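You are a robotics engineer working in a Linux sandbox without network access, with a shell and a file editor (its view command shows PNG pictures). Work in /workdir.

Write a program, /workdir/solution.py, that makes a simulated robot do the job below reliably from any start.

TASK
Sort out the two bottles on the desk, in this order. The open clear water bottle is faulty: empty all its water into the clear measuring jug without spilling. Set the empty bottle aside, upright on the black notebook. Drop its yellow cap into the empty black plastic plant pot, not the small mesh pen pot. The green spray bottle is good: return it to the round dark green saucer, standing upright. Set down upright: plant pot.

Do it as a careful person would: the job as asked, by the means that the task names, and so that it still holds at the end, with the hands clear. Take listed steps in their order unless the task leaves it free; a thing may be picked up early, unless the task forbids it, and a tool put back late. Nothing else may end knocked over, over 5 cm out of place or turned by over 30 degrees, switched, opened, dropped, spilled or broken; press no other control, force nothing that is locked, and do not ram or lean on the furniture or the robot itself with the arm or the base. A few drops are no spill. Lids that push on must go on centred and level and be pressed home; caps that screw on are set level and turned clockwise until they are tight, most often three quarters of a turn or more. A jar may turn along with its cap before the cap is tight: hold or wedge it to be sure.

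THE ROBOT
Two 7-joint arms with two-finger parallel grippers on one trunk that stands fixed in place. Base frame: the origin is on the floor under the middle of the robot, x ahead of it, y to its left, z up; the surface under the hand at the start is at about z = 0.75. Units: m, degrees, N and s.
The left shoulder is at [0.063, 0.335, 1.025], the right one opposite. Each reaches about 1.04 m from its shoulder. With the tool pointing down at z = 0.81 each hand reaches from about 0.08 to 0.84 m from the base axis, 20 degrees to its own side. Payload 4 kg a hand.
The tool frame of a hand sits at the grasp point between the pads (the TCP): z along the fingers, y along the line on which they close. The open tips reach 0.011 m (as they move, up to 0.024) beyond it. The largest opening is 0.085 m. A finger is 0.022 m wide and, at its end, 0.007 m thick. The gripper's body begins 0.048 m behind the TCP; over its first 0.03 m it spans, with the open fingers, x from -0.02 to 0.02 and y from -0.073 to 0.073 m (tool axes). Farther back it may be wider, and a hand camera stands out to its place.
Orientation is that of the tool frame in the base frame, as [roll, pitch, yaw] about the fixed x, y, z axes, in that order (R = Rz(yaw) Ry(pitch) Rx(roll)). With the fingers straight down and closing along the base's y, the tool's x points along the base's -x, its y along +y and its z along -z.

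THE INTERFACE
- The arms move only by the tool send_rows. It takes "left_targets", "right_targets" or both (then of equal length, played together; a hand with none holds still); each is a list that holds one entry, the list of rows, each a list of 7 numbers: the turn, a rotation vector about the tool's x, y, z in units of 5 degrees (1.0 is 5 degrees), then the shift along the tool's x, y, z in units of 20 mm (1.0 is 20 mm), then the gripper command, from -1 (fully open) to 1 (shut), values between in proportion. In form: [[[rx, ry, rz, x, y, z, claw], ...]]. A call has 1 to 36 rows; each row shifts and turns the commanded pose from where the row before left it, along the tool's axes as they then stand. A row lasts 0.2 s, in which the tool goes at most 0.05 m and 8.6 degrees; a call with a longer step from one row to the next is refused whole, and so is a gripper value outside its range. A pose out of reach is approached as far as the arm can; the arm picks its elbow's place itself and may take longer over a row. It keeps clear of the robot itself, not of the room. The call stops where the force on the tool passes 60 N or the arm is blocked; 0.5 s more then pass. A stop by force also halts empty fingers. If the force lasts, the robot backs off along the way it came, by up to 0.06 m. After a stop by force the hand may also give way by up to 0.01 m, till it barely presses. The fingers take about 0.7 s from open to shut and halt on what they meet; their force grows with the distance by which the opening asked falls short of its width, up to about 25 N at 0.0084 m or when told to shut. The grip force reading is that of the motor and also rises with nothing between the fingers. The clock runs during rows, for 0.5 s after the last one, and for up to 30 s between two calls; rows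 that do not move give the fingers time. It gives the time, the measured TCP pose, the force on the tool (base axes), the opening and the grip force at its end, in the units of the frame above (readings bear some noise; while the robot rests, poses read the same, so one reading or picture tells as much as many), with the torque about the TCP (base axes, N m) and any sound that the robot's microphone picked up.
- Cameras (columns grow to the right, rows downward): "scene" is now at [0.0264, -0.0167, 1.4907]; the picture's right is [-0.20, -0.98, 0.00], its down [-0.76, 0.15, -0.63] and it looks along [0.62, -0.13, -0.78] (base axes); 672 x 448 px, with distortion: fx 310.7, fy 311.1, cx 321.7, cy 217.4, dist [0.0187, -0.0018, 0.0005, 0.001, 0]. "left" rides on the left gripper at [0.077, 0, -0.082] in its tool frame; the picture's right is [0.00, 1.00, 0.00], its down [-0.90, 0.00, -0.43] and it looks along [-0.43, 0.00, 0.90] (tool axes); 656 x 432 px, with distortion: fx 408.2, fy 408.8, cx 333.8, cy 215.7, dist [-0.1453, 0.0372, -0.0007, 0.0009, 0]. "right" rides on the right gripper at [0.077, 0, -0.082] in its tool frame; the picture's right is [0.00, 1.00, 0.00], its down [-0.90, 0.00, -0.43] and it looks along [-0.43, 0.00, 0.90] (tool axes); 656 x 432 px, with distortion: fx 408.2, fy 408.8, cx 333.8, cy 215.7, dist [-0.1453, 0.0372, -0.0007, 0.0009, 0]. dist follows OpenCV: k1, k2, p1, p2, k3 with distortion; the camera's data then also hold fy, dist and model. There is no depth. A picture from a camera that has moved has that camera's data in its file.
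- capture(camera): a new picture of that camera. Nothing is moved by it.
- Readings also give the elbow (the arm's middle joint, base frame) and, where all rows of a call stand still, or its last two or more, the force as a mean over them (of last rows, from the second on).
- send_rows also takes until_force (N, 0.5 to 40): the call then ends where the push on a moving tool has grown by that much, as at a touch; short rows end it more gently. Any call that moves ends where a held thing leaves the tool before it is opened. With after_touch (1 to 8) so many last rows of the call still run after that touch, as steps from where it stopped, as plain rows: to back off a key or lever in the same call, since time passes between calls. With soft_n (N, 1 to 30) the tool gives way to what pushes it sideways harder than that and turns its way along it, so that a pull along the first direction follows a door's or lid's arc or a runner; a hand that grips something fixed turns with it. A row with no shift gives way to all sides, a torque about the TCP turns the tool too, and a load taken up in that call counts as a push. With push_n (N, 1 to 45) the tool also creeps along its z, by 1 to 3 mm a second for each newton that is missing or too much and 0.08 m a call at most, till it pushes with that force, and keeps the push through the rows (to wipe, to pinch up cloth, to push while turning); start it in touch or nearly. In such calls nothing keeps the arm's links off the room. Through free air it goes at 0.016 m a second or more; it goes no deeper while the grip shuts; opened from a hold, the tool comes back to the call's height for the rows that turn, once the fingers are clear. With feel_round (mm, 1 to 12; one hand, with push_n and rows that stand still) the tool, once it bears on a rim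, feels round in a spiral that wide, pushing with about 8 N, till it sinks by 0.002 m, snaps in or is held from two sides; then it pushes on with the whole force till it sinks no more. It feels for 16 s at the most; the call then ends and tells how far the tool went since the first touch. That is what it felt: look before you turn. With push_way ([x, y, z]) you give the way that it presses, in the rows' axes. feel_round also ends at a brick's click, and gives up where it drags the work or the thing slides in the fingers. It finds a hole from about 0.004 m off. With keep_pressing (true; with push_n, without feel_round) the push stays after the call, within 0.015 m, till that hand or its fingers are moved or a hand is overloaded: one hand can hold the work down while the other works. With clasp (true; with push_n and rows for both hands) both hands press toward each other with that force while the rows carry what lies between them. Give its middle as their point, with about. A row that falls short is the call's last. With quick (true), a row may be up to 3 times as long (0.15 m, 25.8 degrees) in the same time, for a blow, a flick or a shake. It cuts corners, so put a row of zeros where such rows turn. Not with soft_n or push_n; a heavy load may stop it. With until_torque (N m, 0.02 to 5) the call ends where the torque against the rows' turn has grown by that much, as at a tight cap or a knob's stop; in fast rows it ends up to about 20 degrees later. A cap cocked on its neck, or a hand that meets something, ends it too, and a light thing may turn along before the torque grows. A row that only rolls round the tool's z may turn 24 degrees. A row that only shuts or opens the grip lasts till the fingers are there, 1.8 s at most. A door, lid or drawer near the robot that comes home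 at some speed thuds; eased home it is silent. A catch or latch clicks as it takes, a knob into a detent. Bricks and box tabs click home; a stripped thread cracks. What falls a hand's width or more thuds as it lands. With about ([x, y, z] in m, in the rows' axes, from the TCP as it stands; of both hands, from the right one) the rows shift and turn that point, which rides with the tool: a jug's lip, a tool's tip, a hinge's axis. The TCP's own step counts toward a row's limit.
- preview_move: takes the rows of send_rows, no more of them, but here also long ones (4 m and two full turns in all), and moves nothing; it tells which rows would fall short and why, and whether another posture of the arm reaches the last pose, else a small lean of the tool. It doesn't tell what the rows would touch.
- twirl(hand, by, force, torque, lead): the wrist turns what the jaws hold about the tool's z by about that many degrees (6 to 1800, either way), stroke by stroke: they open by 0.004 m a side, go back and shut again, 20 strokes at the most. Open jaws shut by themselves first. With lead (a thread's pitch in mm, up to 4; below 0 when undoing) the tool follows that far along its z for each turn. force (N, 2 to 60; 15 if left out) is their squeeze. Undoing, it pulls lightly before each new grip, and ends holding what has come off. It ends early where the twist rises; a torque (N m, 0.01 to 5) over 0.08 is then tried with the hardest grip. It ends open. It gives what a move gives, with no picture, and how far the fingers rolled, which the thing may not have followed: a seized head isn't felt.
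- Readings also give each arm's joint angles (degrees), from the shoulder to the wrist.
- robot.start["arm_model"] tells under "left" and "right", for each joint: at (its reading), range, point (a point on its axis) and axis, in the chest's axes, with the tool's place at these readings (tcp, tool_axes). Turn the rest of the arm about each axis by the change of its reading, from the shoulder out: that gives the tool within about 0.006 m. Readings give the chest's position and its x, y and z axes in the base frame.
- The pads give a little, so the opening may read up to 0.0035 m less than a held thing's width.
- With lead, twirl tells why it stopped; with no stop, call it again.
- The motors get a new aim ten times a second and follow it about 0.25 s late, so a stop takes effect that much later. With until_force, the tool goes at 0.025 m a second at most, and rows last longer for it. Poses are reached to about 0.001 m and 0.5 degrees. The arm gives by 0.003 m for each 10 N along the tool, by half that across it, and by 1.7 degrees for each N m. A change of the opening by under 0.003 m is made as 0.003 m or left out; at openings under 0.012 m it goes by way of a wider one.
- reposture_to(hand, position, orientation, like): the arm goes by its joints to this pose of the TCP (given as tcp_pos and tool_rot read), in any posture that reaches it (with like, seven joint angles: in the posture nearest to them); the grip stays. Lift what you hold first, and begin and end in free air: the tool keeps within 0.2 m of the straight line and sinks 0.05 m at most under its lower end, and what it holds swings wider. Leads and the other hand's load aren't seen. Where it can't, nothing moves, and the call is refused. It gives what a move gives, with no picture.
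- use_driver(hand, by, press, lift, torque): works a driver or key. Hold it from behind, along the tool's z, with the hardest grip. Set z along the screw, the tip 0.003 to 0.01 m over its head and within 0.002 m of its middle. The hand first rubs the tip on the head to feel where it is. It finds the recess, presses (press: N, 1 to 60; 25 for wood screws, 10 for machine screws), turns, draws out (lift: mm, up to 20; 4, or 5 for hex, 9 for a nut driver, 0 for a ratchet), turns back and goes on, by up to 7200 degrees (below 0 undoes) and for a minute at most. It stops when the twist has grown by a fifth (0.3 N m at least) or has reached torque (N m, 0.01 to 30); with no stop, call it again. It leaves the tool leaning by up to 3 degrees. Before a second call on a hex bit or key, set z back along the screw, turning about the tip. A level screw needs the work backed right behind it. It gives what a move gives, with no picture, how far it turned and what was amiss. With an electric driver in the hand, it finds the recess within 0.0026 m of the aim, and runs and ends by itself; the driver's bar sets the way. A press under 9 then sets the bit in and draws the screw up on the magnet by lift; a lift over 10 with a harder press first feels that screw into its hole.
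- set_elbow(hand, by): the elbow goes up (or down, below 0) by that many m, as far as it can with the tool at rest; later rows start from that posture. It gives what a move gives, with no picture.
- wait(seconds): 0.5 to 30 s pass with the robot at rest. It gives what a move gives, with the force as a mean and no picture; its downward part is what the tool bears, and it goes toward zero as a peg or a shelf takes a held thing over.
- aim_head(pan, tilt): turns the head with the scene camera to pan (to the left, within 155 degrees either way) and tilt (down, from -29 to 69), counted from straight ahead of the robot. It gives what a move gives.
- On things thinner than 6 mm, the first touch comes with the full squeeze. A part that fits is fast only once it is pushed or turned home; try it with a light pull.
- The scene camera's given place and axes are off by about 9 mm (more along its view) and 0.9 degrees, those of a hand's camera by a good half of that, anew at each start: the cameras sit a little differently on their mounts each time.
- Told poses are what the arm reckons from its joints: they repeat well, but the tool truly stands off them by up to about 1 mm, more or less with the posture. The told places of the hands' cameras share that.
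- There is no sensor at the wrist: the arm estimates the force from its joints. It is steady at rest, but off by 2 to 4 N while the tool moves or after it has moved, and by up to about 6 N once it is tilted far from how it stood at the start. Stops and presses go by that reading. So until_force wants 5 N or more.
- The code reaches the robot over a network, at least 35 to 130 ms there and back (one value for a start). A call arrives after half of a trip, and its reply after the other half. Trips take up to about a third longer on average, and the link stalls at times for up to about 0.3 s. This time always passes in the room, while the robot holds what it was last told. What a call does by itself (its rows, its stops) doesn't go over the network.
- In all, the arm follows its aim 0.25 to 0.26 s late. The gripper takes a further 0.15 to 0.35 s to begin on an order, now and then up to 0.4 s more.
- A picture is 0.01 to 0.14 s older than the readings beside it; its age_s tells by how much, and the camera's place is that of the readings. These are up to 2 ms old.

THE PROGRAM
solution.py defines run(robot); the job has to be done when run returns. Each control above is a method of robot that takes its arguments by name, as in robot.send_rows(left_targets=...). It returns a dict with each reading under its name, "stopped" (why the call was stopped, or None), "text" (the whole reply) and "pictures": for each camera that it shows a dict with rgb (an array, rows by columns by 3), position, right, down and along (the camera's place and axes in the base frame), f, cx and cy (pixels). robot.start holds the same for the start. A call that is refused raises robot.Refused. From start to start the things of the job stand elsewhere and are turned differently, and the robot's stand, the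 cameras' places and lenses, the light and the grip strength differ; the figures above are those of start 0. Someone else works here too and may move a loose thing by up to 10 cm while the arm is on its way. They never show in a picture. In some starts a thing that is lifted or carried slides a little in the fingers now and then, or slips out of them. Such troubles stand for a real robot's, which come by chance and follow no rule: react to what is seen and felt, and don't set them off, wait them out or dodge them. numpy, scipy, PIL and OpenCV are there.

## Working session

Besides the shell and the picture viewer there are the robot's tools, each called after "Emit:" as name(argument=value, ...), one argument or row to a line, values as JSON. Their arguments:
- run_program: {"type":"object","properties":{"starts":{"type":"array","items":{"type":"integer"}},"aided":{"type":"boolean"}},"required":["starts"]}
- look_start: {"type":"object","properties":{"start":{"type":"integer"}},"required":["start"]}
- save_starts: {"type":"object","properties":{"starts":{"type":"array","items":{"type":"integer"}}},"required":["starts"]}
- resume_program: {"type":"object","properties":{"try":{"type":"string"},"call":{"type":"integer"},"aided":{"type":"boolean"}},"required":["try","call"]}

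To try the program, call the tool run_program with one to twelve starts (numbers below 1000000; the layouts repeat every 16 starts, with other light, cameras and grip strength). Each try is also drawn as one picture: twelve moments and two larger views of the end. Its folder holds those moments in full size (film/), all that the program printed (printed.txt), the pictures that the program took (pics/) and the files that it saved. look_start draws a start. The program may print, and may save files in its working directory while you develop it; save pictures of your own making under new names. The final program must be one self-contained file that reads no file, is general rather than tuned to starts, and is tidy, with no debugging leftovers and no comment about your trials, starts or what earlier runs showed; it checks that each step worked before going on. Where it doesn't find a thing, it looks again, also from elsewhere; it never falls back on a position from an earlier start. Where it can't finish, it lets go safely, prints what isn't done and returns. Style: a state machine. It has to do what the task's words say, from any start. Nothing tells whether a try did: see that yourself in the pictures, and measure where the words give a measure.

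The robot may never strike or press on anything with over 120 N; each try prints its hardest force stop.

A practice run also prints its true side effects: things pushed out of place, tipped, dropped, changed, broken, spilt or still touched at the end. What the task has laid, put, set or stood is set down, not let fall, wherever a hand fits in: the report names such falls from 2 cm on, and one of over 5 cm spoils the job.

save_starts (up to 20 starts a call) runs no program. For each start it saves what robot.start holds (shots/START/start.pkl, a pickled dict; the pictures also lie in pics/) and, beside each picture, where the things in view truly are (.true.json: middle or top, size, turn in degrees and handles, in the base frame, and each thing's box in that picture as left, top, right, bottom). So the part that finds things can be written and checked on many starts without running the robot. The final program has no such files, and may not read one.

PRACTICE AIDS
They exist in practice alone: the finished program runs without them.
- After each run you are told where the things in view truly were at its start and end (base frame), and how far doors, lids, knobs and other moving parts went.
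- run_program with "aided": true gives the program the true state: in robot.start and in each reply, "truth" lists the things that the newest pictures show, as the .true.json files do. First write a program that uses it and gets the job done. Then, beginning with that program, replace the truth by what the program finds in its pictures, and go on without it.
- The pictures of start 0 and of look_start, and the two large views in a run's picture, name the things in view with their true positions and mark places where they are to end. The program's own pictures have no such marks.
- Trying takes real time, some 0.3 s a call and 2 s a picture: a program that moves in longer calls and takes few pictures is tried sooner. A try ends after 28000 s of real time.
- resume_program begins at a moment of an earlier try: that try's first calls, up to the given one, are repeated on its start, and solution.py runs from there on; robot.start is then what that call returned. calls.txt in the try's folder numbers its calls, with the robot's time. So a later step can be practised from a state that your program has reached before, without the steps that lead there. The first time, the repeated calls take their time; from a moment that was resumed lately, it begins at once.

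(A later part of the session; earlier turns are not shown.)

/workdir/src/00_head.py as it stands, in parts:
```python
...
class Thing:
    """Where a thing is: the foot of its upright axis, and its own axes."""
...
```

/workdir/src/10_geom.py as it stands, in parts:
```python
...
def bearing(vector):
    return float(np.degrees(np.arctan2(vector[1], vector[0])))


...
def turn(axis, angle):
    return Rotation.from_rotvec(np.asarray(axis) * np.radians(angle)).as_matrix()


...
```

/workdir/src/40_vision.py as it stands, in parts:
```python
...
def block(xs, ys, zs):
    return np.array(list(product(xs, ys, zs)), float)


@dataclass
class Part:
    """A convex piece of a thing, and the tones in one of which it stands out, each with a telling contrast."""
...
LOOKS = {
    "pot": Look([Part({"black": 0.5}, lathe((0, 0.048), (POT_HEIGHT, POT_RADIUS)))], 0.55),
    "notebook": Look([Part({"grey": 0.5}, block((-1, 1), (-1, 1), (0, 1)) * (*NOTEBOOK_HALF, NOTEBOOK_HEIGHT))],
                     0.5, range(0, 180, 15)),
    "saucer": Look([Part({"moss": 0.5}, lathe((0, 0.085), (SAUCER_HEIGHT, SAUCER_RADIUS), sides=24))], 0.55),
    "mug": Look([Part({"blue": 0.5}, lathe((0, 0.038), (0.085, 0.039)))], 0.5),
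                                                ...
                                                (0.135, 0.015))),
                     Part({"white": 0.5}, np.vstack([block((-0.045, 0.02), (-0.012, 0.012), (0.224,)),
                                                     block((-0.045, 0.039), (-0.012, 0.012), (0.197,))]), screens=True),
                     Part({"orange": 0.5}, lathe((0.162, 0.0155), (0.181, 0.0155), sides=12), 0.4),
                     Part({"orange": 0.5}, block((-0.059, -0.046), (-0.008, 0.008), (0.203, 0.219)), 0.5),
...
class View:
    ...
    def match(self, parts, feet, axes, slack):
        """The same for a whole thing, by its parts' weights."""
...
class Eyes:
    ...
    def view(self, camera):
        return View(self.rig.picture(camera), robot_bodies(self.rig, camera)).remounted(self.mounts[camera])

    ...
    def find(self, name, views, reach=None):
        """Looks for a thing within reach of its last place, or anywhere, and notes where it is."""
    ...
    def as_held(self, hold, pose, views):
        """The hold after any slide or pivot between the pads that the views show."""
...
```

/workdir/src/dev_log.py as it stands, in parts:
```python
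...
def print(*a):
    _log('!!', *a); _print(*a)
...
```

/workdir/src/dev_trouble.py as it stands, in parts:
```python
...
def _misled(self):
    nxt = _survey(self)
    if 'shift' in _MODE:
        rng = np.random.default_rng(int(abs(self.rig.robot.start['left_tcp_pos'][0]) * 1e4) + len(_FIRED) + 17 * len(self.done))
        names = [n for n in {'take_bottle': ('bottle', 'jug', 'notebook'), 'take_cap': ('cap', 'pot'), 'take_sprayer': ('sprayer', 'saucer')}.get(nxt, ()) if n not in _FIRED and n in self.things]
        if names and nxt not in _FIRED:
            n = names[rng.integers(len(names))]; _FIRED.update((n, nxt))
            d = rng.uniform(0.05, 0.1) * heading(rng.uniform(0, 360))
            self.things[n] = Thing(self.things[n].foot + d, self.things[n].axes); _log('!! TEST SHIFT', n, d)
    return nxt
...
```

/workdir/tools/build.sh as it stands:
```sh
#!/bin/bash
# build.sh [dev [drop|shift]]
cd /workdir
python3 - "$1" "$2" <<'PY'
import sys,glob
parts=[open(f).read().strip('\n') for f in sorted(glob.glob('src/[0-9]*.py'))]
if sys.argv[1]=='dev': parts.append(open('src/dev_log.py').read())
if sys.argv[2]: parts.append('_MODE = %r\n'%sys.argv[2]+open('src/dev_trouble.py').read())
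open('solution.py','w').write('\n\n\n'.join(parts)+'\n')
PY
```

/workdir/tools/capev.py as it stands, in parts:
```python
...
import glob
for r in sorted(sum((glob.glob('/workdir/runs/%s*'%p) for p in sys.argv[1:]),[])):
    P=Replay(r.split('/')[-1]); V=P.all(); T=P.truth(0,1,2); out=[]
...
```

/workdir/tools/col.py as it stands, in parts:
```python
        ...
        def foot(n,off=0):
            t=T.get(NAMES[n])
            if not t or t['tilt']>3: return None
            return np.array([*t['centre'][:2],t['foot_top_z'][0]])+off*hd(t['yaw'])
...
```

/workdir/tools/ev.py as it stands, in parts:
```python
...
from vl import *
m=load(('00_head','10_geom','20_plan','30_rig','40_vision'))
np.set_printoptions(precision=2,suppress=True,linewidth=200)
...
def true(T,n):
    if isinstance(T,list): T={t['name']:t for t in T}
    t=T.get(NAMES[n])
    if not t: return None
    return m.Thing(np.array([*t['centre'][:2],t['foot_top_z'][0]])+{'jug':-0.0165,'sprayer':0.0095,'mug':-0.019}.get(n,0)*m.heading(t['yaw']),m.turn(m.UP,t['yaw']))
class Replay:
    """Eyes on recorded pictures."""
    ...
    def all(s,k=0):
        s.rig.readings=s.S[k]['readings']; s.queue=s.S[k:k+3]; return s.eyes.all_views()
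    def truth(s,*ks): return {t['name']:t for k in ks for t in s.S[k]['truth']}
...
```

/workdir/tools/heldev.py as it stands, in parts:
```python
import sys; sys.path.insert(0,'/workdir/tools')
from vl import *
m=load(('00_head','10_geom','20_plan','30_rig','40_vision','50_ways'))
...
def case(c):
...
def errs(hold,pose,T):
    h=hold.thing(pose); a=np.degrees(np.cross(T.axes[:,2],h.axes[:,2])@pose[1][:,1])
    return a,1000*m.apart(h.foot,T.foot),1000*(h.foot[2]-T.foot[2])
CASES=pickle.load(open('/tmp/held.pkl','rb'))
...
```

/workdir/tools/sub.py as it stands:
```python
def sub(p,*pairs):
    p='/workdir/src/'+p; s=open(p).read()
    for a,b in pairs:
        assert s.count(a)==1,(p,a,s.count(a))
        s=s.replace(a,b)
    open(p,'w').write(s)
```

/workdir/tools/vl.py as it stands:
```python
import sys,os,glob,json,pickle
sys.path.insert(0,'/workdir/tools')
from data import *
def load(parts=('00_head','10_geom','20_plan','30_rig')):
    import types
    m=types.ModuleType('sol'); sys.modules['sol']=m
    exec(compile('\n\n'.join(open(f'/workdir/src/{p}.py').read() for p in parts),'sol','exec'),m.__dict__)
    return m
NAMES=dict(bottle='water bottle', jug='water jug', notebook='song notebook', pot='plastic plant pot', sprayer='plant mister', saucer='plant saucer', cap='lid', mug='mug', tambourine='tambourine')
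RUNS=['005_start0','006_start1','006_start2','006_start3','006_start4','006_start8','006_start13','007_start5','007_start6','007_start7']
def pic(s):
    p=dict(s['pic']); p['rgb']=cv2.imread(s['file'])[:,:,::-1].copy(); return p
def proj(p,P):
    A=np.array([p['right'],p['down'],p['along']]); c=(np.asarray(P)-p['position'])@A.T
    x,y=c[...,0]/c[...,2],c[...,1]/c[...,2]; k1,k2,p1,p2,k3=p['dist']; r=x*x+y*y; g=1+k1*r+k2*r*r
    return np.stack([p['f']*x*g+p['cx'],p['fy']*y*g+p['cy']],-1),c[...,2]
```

View /workdir/view/b.jpg

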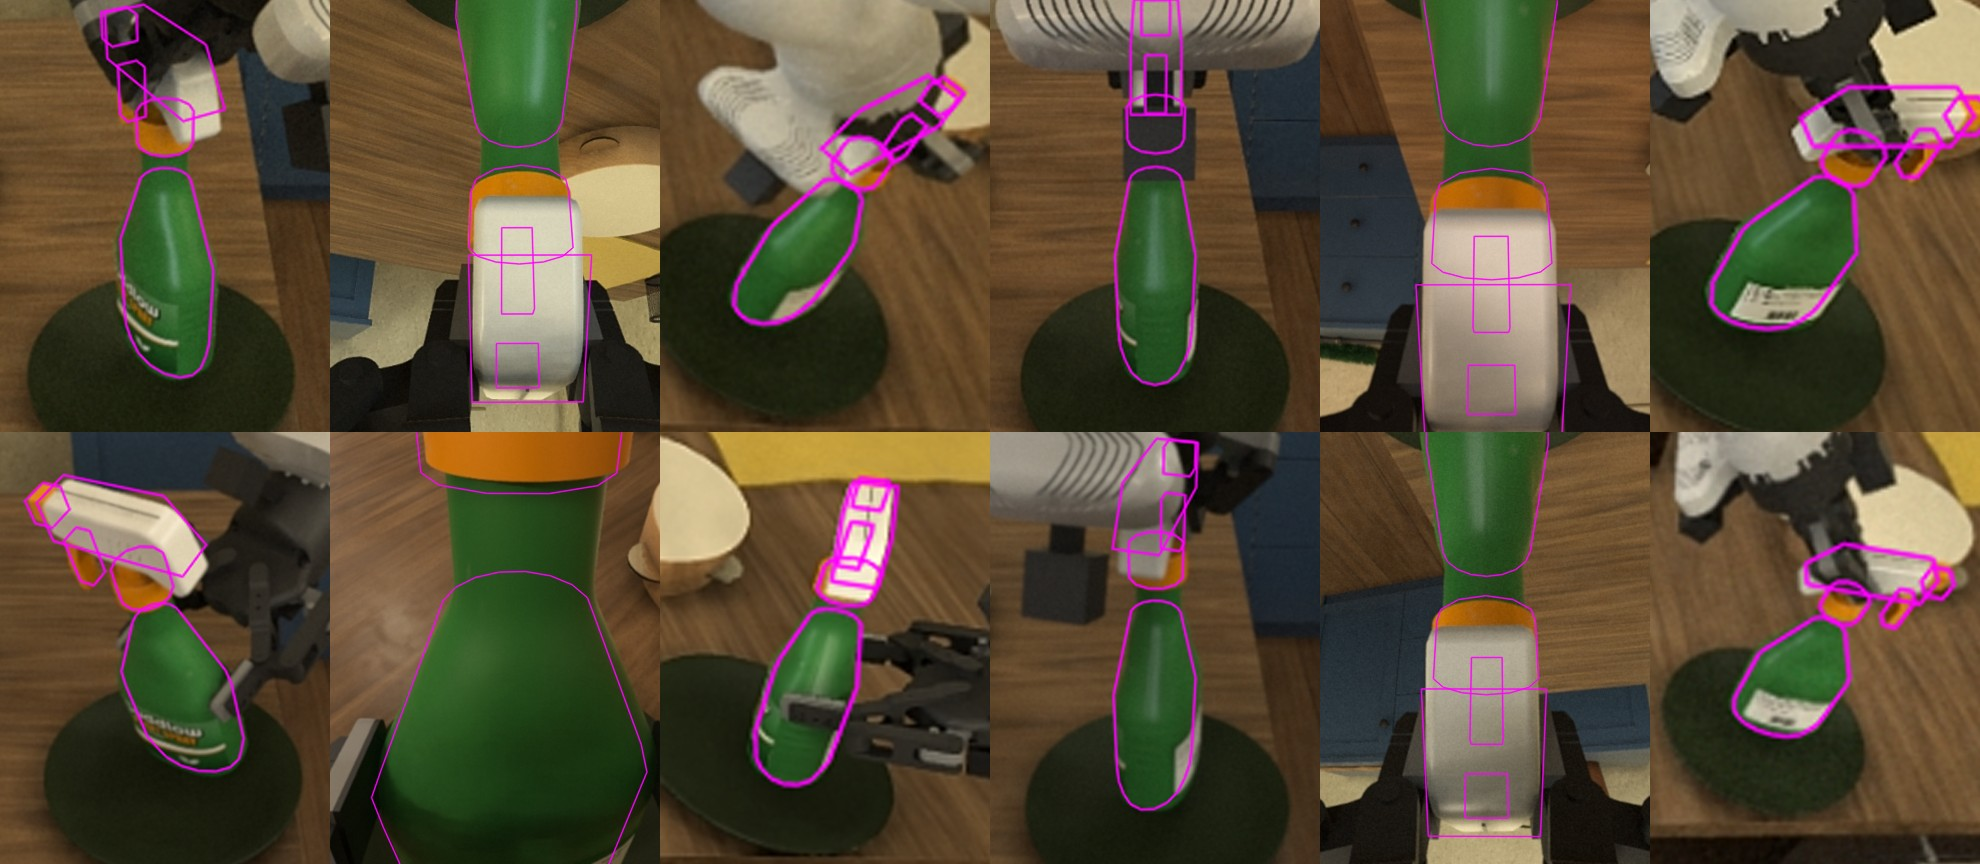

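```bash
cd /workdir; cat > /tmp/h1.py <<'E'
import sys; sys.path.insert(0,'/workdir/tools')
from heldev import *
from dataclasses import replace
C=[case(c) for c in CASES]
keep=[i for i,c in enumerate(CASES) if c['t']['tilt']<30]
parts=m.LOOKS['sprayer'].parts
def head(x0,zt,xt,xs,zs,w):
    return np.vstack([m.block((x0,xs),(-w,w),(0.224,)),m.block((x0,),(-w,w),(0.197,)),m.block((xt,),(-w,w),(zs,zt))])
def score(p):
    P=replace(parts[1],corners=head(*p)); ev=np.zeros(3); se=np.zeros(3)
    for i in keep:
        eyes,V,hold,pose,T,S=C[i]
        for j,v in enumerate(V):
            e,s=v.match([P],T.foot[None],T.axes[None],m.FINE)[:,0]; ev[j]+=e; se[j]+=s
    return ev/se
p=np.array([-0.045,0.197,0.039,0.02,0.197,0.012]); print(p,score(p))
best=score(p).sum()
for rnd in range(3):
    for j in range(6):
        for d in (-.008,-.004,-.002,-.001,.001,.002,.004,.008):
            q=p.copy(); q[j]+=d; s=score(q).sum()
            if s>best+0.002: best,p=s,q
    print(p*1000,score(p))
E
python3 /tmp/h1.py
```

```text
[-0.04  0.2   0.04  0.02  0.2   0.01] [0.62 0.56 0.61]
[-44. 185.  38.  24. 191.  11.] [0.73 0.66 0.63]
[-43. 185.  38.  25. 191.  11.] [0.74 0.66 0.63]
[-43. 185.  38.  26. 191.  11.] [0.74 0.66 0.64]
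```

```bash
cd /workdir; cat > /tmp/h2.py <<'E'
import sys; sys.path.insert(0,'/workdir/tools')
from heldev import *
from dataclasses import replace
var=sys.argv[1]
parts=m.LOOKS['sprayer'].parts
if 'new' in var: parts[1]=replace(parts[1],corners=np.array([(x,y,z) for x,z in ((-0.043,0.197),(-0.043,0.224),(0.025,0.224),(0.039,0.186)) for y in (-0.011,0.011)]))
if 'eq' in var:
    def likeness(parts, views, feet, axes, slack):
        evidence, seen = np.stack([view.match(parts, feet, axes, slack) for view in views], axis=1)
        nearness = np.array([1 / np.maximum(0.3,0.05 + ((feet - view.position) ** 2).sum(axis=1)) for view in views])
        mean = (nearness * evidence).sum(axis=0) / ((nearness * seen).sum(axis=0) + 0.4)
        return mean * 1.35 * seen.sum(axis=0) / (seen.sum(axis=0) + 0.3)
    m.likeness=likeness
SC=[]; _c=m.climb
def climb(*a,**k): r=_c(*a,**k); SC.append(r); return r
m.climb=climb
rows=[]
for c in CASES:
    if c['t']['tilt']>=30: continue
    eyes,V,hold,pose,T,S=case(c); SC.clear(); h=eyes.as_held(hold,pose,V)
    g=SC[1][0]; piv=m.turn((0,1,0),g[2]); forced=replace(hold,foot=piv@hold.foot+[g[0],0,g[1]],axes=piv@hold.axes)
    rows.append((c['run'][-12:],SC[0][1],SC[1][1],errs(hold,pose,T),errs(forced,pose,T),h is not hold))
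pickle.dump(rows,open('/tmp/h2_%s.pkl'%var,'wb'))
E=np.array([r[4] for r in rows]); F=np.array([r[4] if r[5] else r[3] for r in rows])
print(var,'forced rms',np.sqrt((E**2).mean(0)),'max',np.abs(E).max(0),'| used rms',np.sqrt((F**2).mean(0)),'max',np.abs(F).max(0))
for r in rows:
    if r[5] or abs(r[4][0])>4 or abs(r[3][0])>4 or abs(r[3][2])>12: print('  ',r[0],'%.2f %.2f'%r[1:3],np.round(r[3]),np.round(r[4]),'CH'*r[5])
E
export OMP_NUM_THREADS=1; (python3 /tmp/h2.py old; python3 /tmp/h2.py oldeq) > /tmp/a.txt 2>&1 & (python3 /tmp/h2.py new; python3 /tmp/h2.py neweq) > /tmp/b.txt 2>&1; wait; cat /tmp/a.txt /tmp/b.txt
```

```text
old forced rms [ 3.82 11.71  3.  ] max [14.33 40.9   9.51] | used rms [1.92 6.42 3.05] max [ 8.13 21.28  9.63]
   /010_start41 0.45 0.54 [-0.  0.  1.] [-8. 22. -2.] 
   /010_start51 0.23 0.59 [-5. 21. 37.] [ 1.  1. -2.] CH
   s/011_start2 0.51 0.60 [-8. 21.  2.] [0. 2. 1.] 
   s/011_start3 0.55 0.59 [-4.  8.  8.] [-2.  6. -1.] 
   /012_start10 0.47 0.58 [ 0.  1. -0.] [-7. 18. -3.] 
   /012_start11 0.45 0.48 [ 0.  9. -0.] [-14.  38.  10.] 
   s/012_start7 0.55 0.72 [-6. 27.  9.] [ 2.  8. -0.] CH
   /015_start58 0.53 0.70 [0. 2. 1.] [-6. 21. -8.] CH
   /015_start62 0.48 0.73 [-0.  5. 29.] [-1.  4.  1.] CH
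   /015_start63 0.20 0.58 [ 3. 23. 29.] [-3. 15. -0.] CH
   s/016_start2 0.30 0.63 [16. 18.  4.] [ 1.  3. -1.] CH
   /017_start58 0.56 0.61 [-0.  1.  2.] [-5. 14. -7.] 
   /017_start68 0.35 0.70 [ 0.  1. 33.] [-1.  5. -0.] CH
   025_start138 0.49 0.63 [-0.  1.  1.] [-13.  41.   6.] 
oldeq forced rms [2.61 8.42 2.57] max [ 7.49 22.92  9.21] | used rms [1.16 4.48 2.8 ] max [ 4.18 14.47  9.63]
   /010_start51 0.20 0.58 [-5. 21. 37.] [ 1.  1. -2.] CH
   s/011_start2 0.44 0.61 [-8. 21.  2.] [-1.  2.  0.] CH
   s/011_start3 0.66 0.68 [-4.  8.  8.] [-2.  6. -1.] 
   /012_start10 0.47 0.52 [ 0.  1. -0.] [-7. 18. -3.] 
   /012_start11 0.42 0.41 [ 0.  9. -0.] [-7. 14. -1.] 
   s/012_start7 0.50 0.68 [-6. 27.  9.] [ 2.  7. -0.] CH
   /015_start58 0.54 0.61 [0. 2. 1.] [-6. 20. -7.] 
   /015_start62 0.43 0.66 [-0.  5. 29.] [-1.  4. -0.] CH
   /015_start63 0.19 0.60 [ 3. 23. 29.] [-2. 11. -1.] CH
   s/016_start2 0.19 0.59 [16. 18.  4.] [ 1.  3. -1.] CH
   /017_start68 0.30 0.69 [ 0.  1. 33.] [-2.  7. -0.] CH
   025_start138 0.50 0.53 [-0.  1.  1.] [-7. 23. -3.] 
new forced rms [1.89 6.67 1.76] max [ 3.9  12.64  5.4 ] | used rms [1.89 6.57 5.32] max [ 8.13 26.57 28.98]
   /010_start51 0.24 0.66 [-5. 21. 37.] [ 1.  1. -2.] CH
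   s/011_start2 0.57 0.63 [-8. 21.  2.] [-0.  1.  1.] 
   s/011_start3 0.57 0.61 [-4.  8.  8.] [-2.  6. -0.] 
   s/012_start7 0.63 0.74 [-6. 27.  9.] [-0.  0.  1.] 
   /015_start62 0.66 0.77 [-0.  5. 29.] [2. 7. 3.] 
   /015_start63 0.28 0.63 [ 3. 23. 29.] [2. 8. 2.] CH
   s/016_start2 0.30 0.67 [16. 18.  4.] [ 1.  3. -1.] CH
   /017_start68 0.41 0.78 [ 0.  1. 33.] [-2.  7.  1.] CH
neweq forced rms [1.75 6.29 1.69] max [ 3.43 11.69  5.21] | used rms [1.87 6.51 3.19] max [ 8.13 26.57  9.63]
   /010_start51 0.23 0.64 [-5. 21. 37.] [ 1.  1. -2.] CH
   s/011_start2 0.50 0.64 [-8. 21.  2.] [-0.  2.  1.] 
   s/011_start3 0.66 0.69 [-4.  8.  8.] [-2.  6. -0.] 
   s/012_start7 0.56 0.69 [-6. 27.  9.] [ 2.  8. -0.] 
   /015_start62 0.55 0.73 [-0.  5. 29.] [0. 4. 3.] CH
   /015_start63 0.26 0.64 [ 3. 23. 29.] [1. 7. 2.] CH
   s/016_start2 0.19 0.66 [16. 18.  4.] [ 1.  4. -1.] CH
   /017_start68 0.31 0.75 [ 0.  1. 33.] [-2.  6.  1.] CH
```

```bash
cd /workdir; cat > /tmp/h3.py <<'E'
import sys; sys.path.insert(0,'/workdir/tools')
from vl import *
import ev
m=load(('00_head','10_geom','20_plan','30_rig','40_vision','50_ways')); ev.m=m
from dataclasses import replace
np.set_printoptions(precision=1,suppress=True,linewidth=200)
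if sys.argv[1]=='new':
    parts=m.LOOKS['sprayer'].parts
    parts[1]=replace(parts[1],corners=np.array([(x,y,z) for x,z in ((-0.043,0.197),(-0.043,0.224),(0.025,0.224),(0.039,0.186)) for y in (-0.011,0.011)]))
SC=[]; _f=m.fit
def fit(*a,**k): r=_f(*a,**k); SC.append(r[1]); return r
m.fit=fit
out={0:[],1:[],2:[]}
for r in sorted(sum((glob.glob('/workdir/runs/%s*'%p) for p in ('012','015','017','025')),[])):
    P=ev.Replay(r); V=P.all(); S=P.S
    def rec(kind,views,T,reach):
        SC.clear(); f=P.eyes.find('sprayer',views,reach); t=ev.true(T,'sprayer')
        if t is None or T['plant mister']['tilt']>3: return
        if f is None: print(r[-12:],kind,'NONE',SC); return
        d=t.axes.T@(f.foot-t.foot)*1000; out[kind].append((*d[:2],(m.bearing(f.axes[:,0])-m.bearing(t.axes[:,0])+180)%360-180,SC[0]*100))
        if not f.upright or abs(d[:2]).max()>12: print(r[-12:],kind,d,f.upright)
    rec(0,V,P.truth(0,1,2),None)
    ks=[k for k in range(1,len(S)-1) if S[k]['state']=='take_sprayer' and S[k]['camera']=='right' and (S[k-1]['camera']!='left' or S[k-1]['n']!=S[k]['n']-1)][:2]
    for kind,k in zip((1,2),ks):
        P.eyes.things.update({n:m.Thing(*v) for n,v in S[k]['things'].items() if n in m.LOOKS})
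        rec(kind,[P.view(k)],P.truth(k),0.16)
for k,v in out.items():
    v=np.array(v); print(sys.argv[1],k,len(v),'rms',np.sqrt((v**2).mean(0)),'max',abs(v).max(0),'minscore',v[:,3].min().round())
E
export OMP_NUM_THREADS=1; python3 /tmp/h3.py old > /tmp/a.txt 2>&1 & python3 /tmp/h3.py new > /tmp/b.txt 2>&1; wait; cat /tmp/a.txt /tmp/b.txt
```

```text
old 0 29 rms [ 2.   2.8  3.2 73.4] max [ 5.   7.1  7.  81.7] minscore 65.0
old 1 29 rms [ 2.5  1.2  1.4 76. ] max [ 8.4  3.1  2.7 86.6] minscore 57.0
old 2 29 rms [ 2.5  1.2  0.9 76.1] max [10.4  3.2  2.2 85.4] minscore 63.0bash: 10059 Killed                     python3 /tmp/h3.py new > /tmp/b.txt 2>&1
```

```bash
cd /workdir; free -m; export OMP_NUM_THREADS=1; python3 /tmp/h3.py new
```

```text
               total        used        free      shared  buff/cache   available
Mem:            3984         343        3629          13         235        3641
Swap:              0           0           0
new 0 29 rms [ 2.2  2.3  2.6 75.4] max [ 4.7  7.   6.3 85. ] minscore 66.0
new 1 29 rms [ 2.1  1.   1.3 76.6] max [ 5.7  1.8  3.4 86. ] minscore 59.0
new 2 29 rms [ 2.   0.9  1.1 76.9] max [ 4.3  1.9  2.8 85.6] minscore 65.0
```

```bash
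cd /workdir; python3 - <<'E'
import sys; sys.path.insert(0,'tools')
from sub import sub
sub('40_vision.py',
("""                     Part({"white": 0.5}, np.vstack([block((-0.045, 0.02), (-0.012, 0.012), (0.224,)),
                                                     block((-0.045, 0.039), (-0.012, 0.012), (0.197,))]), screens=True),
""","""                     Part({"white": 0.5}, slab(0.011, (-0.043, 0.197), (-0.043, 0.224), (0.025, 0.224), (0.039, 0.186)),
                          screens=True),
"""),
("""@dataclass
class Part:""",'''def slab(half_width, *profile):
    """The corners of a flat body from those of its side: x and height."""
    return np.array([(x, y, z) for x, z in profile for y in (-half_width, half_width)])


@dataclass
class Part:'''))
E
awk 'length > 120 {print FILENAME": "FNR}' src/[0-9]*.py; tools/build.sh
```

```text
(no output)
```

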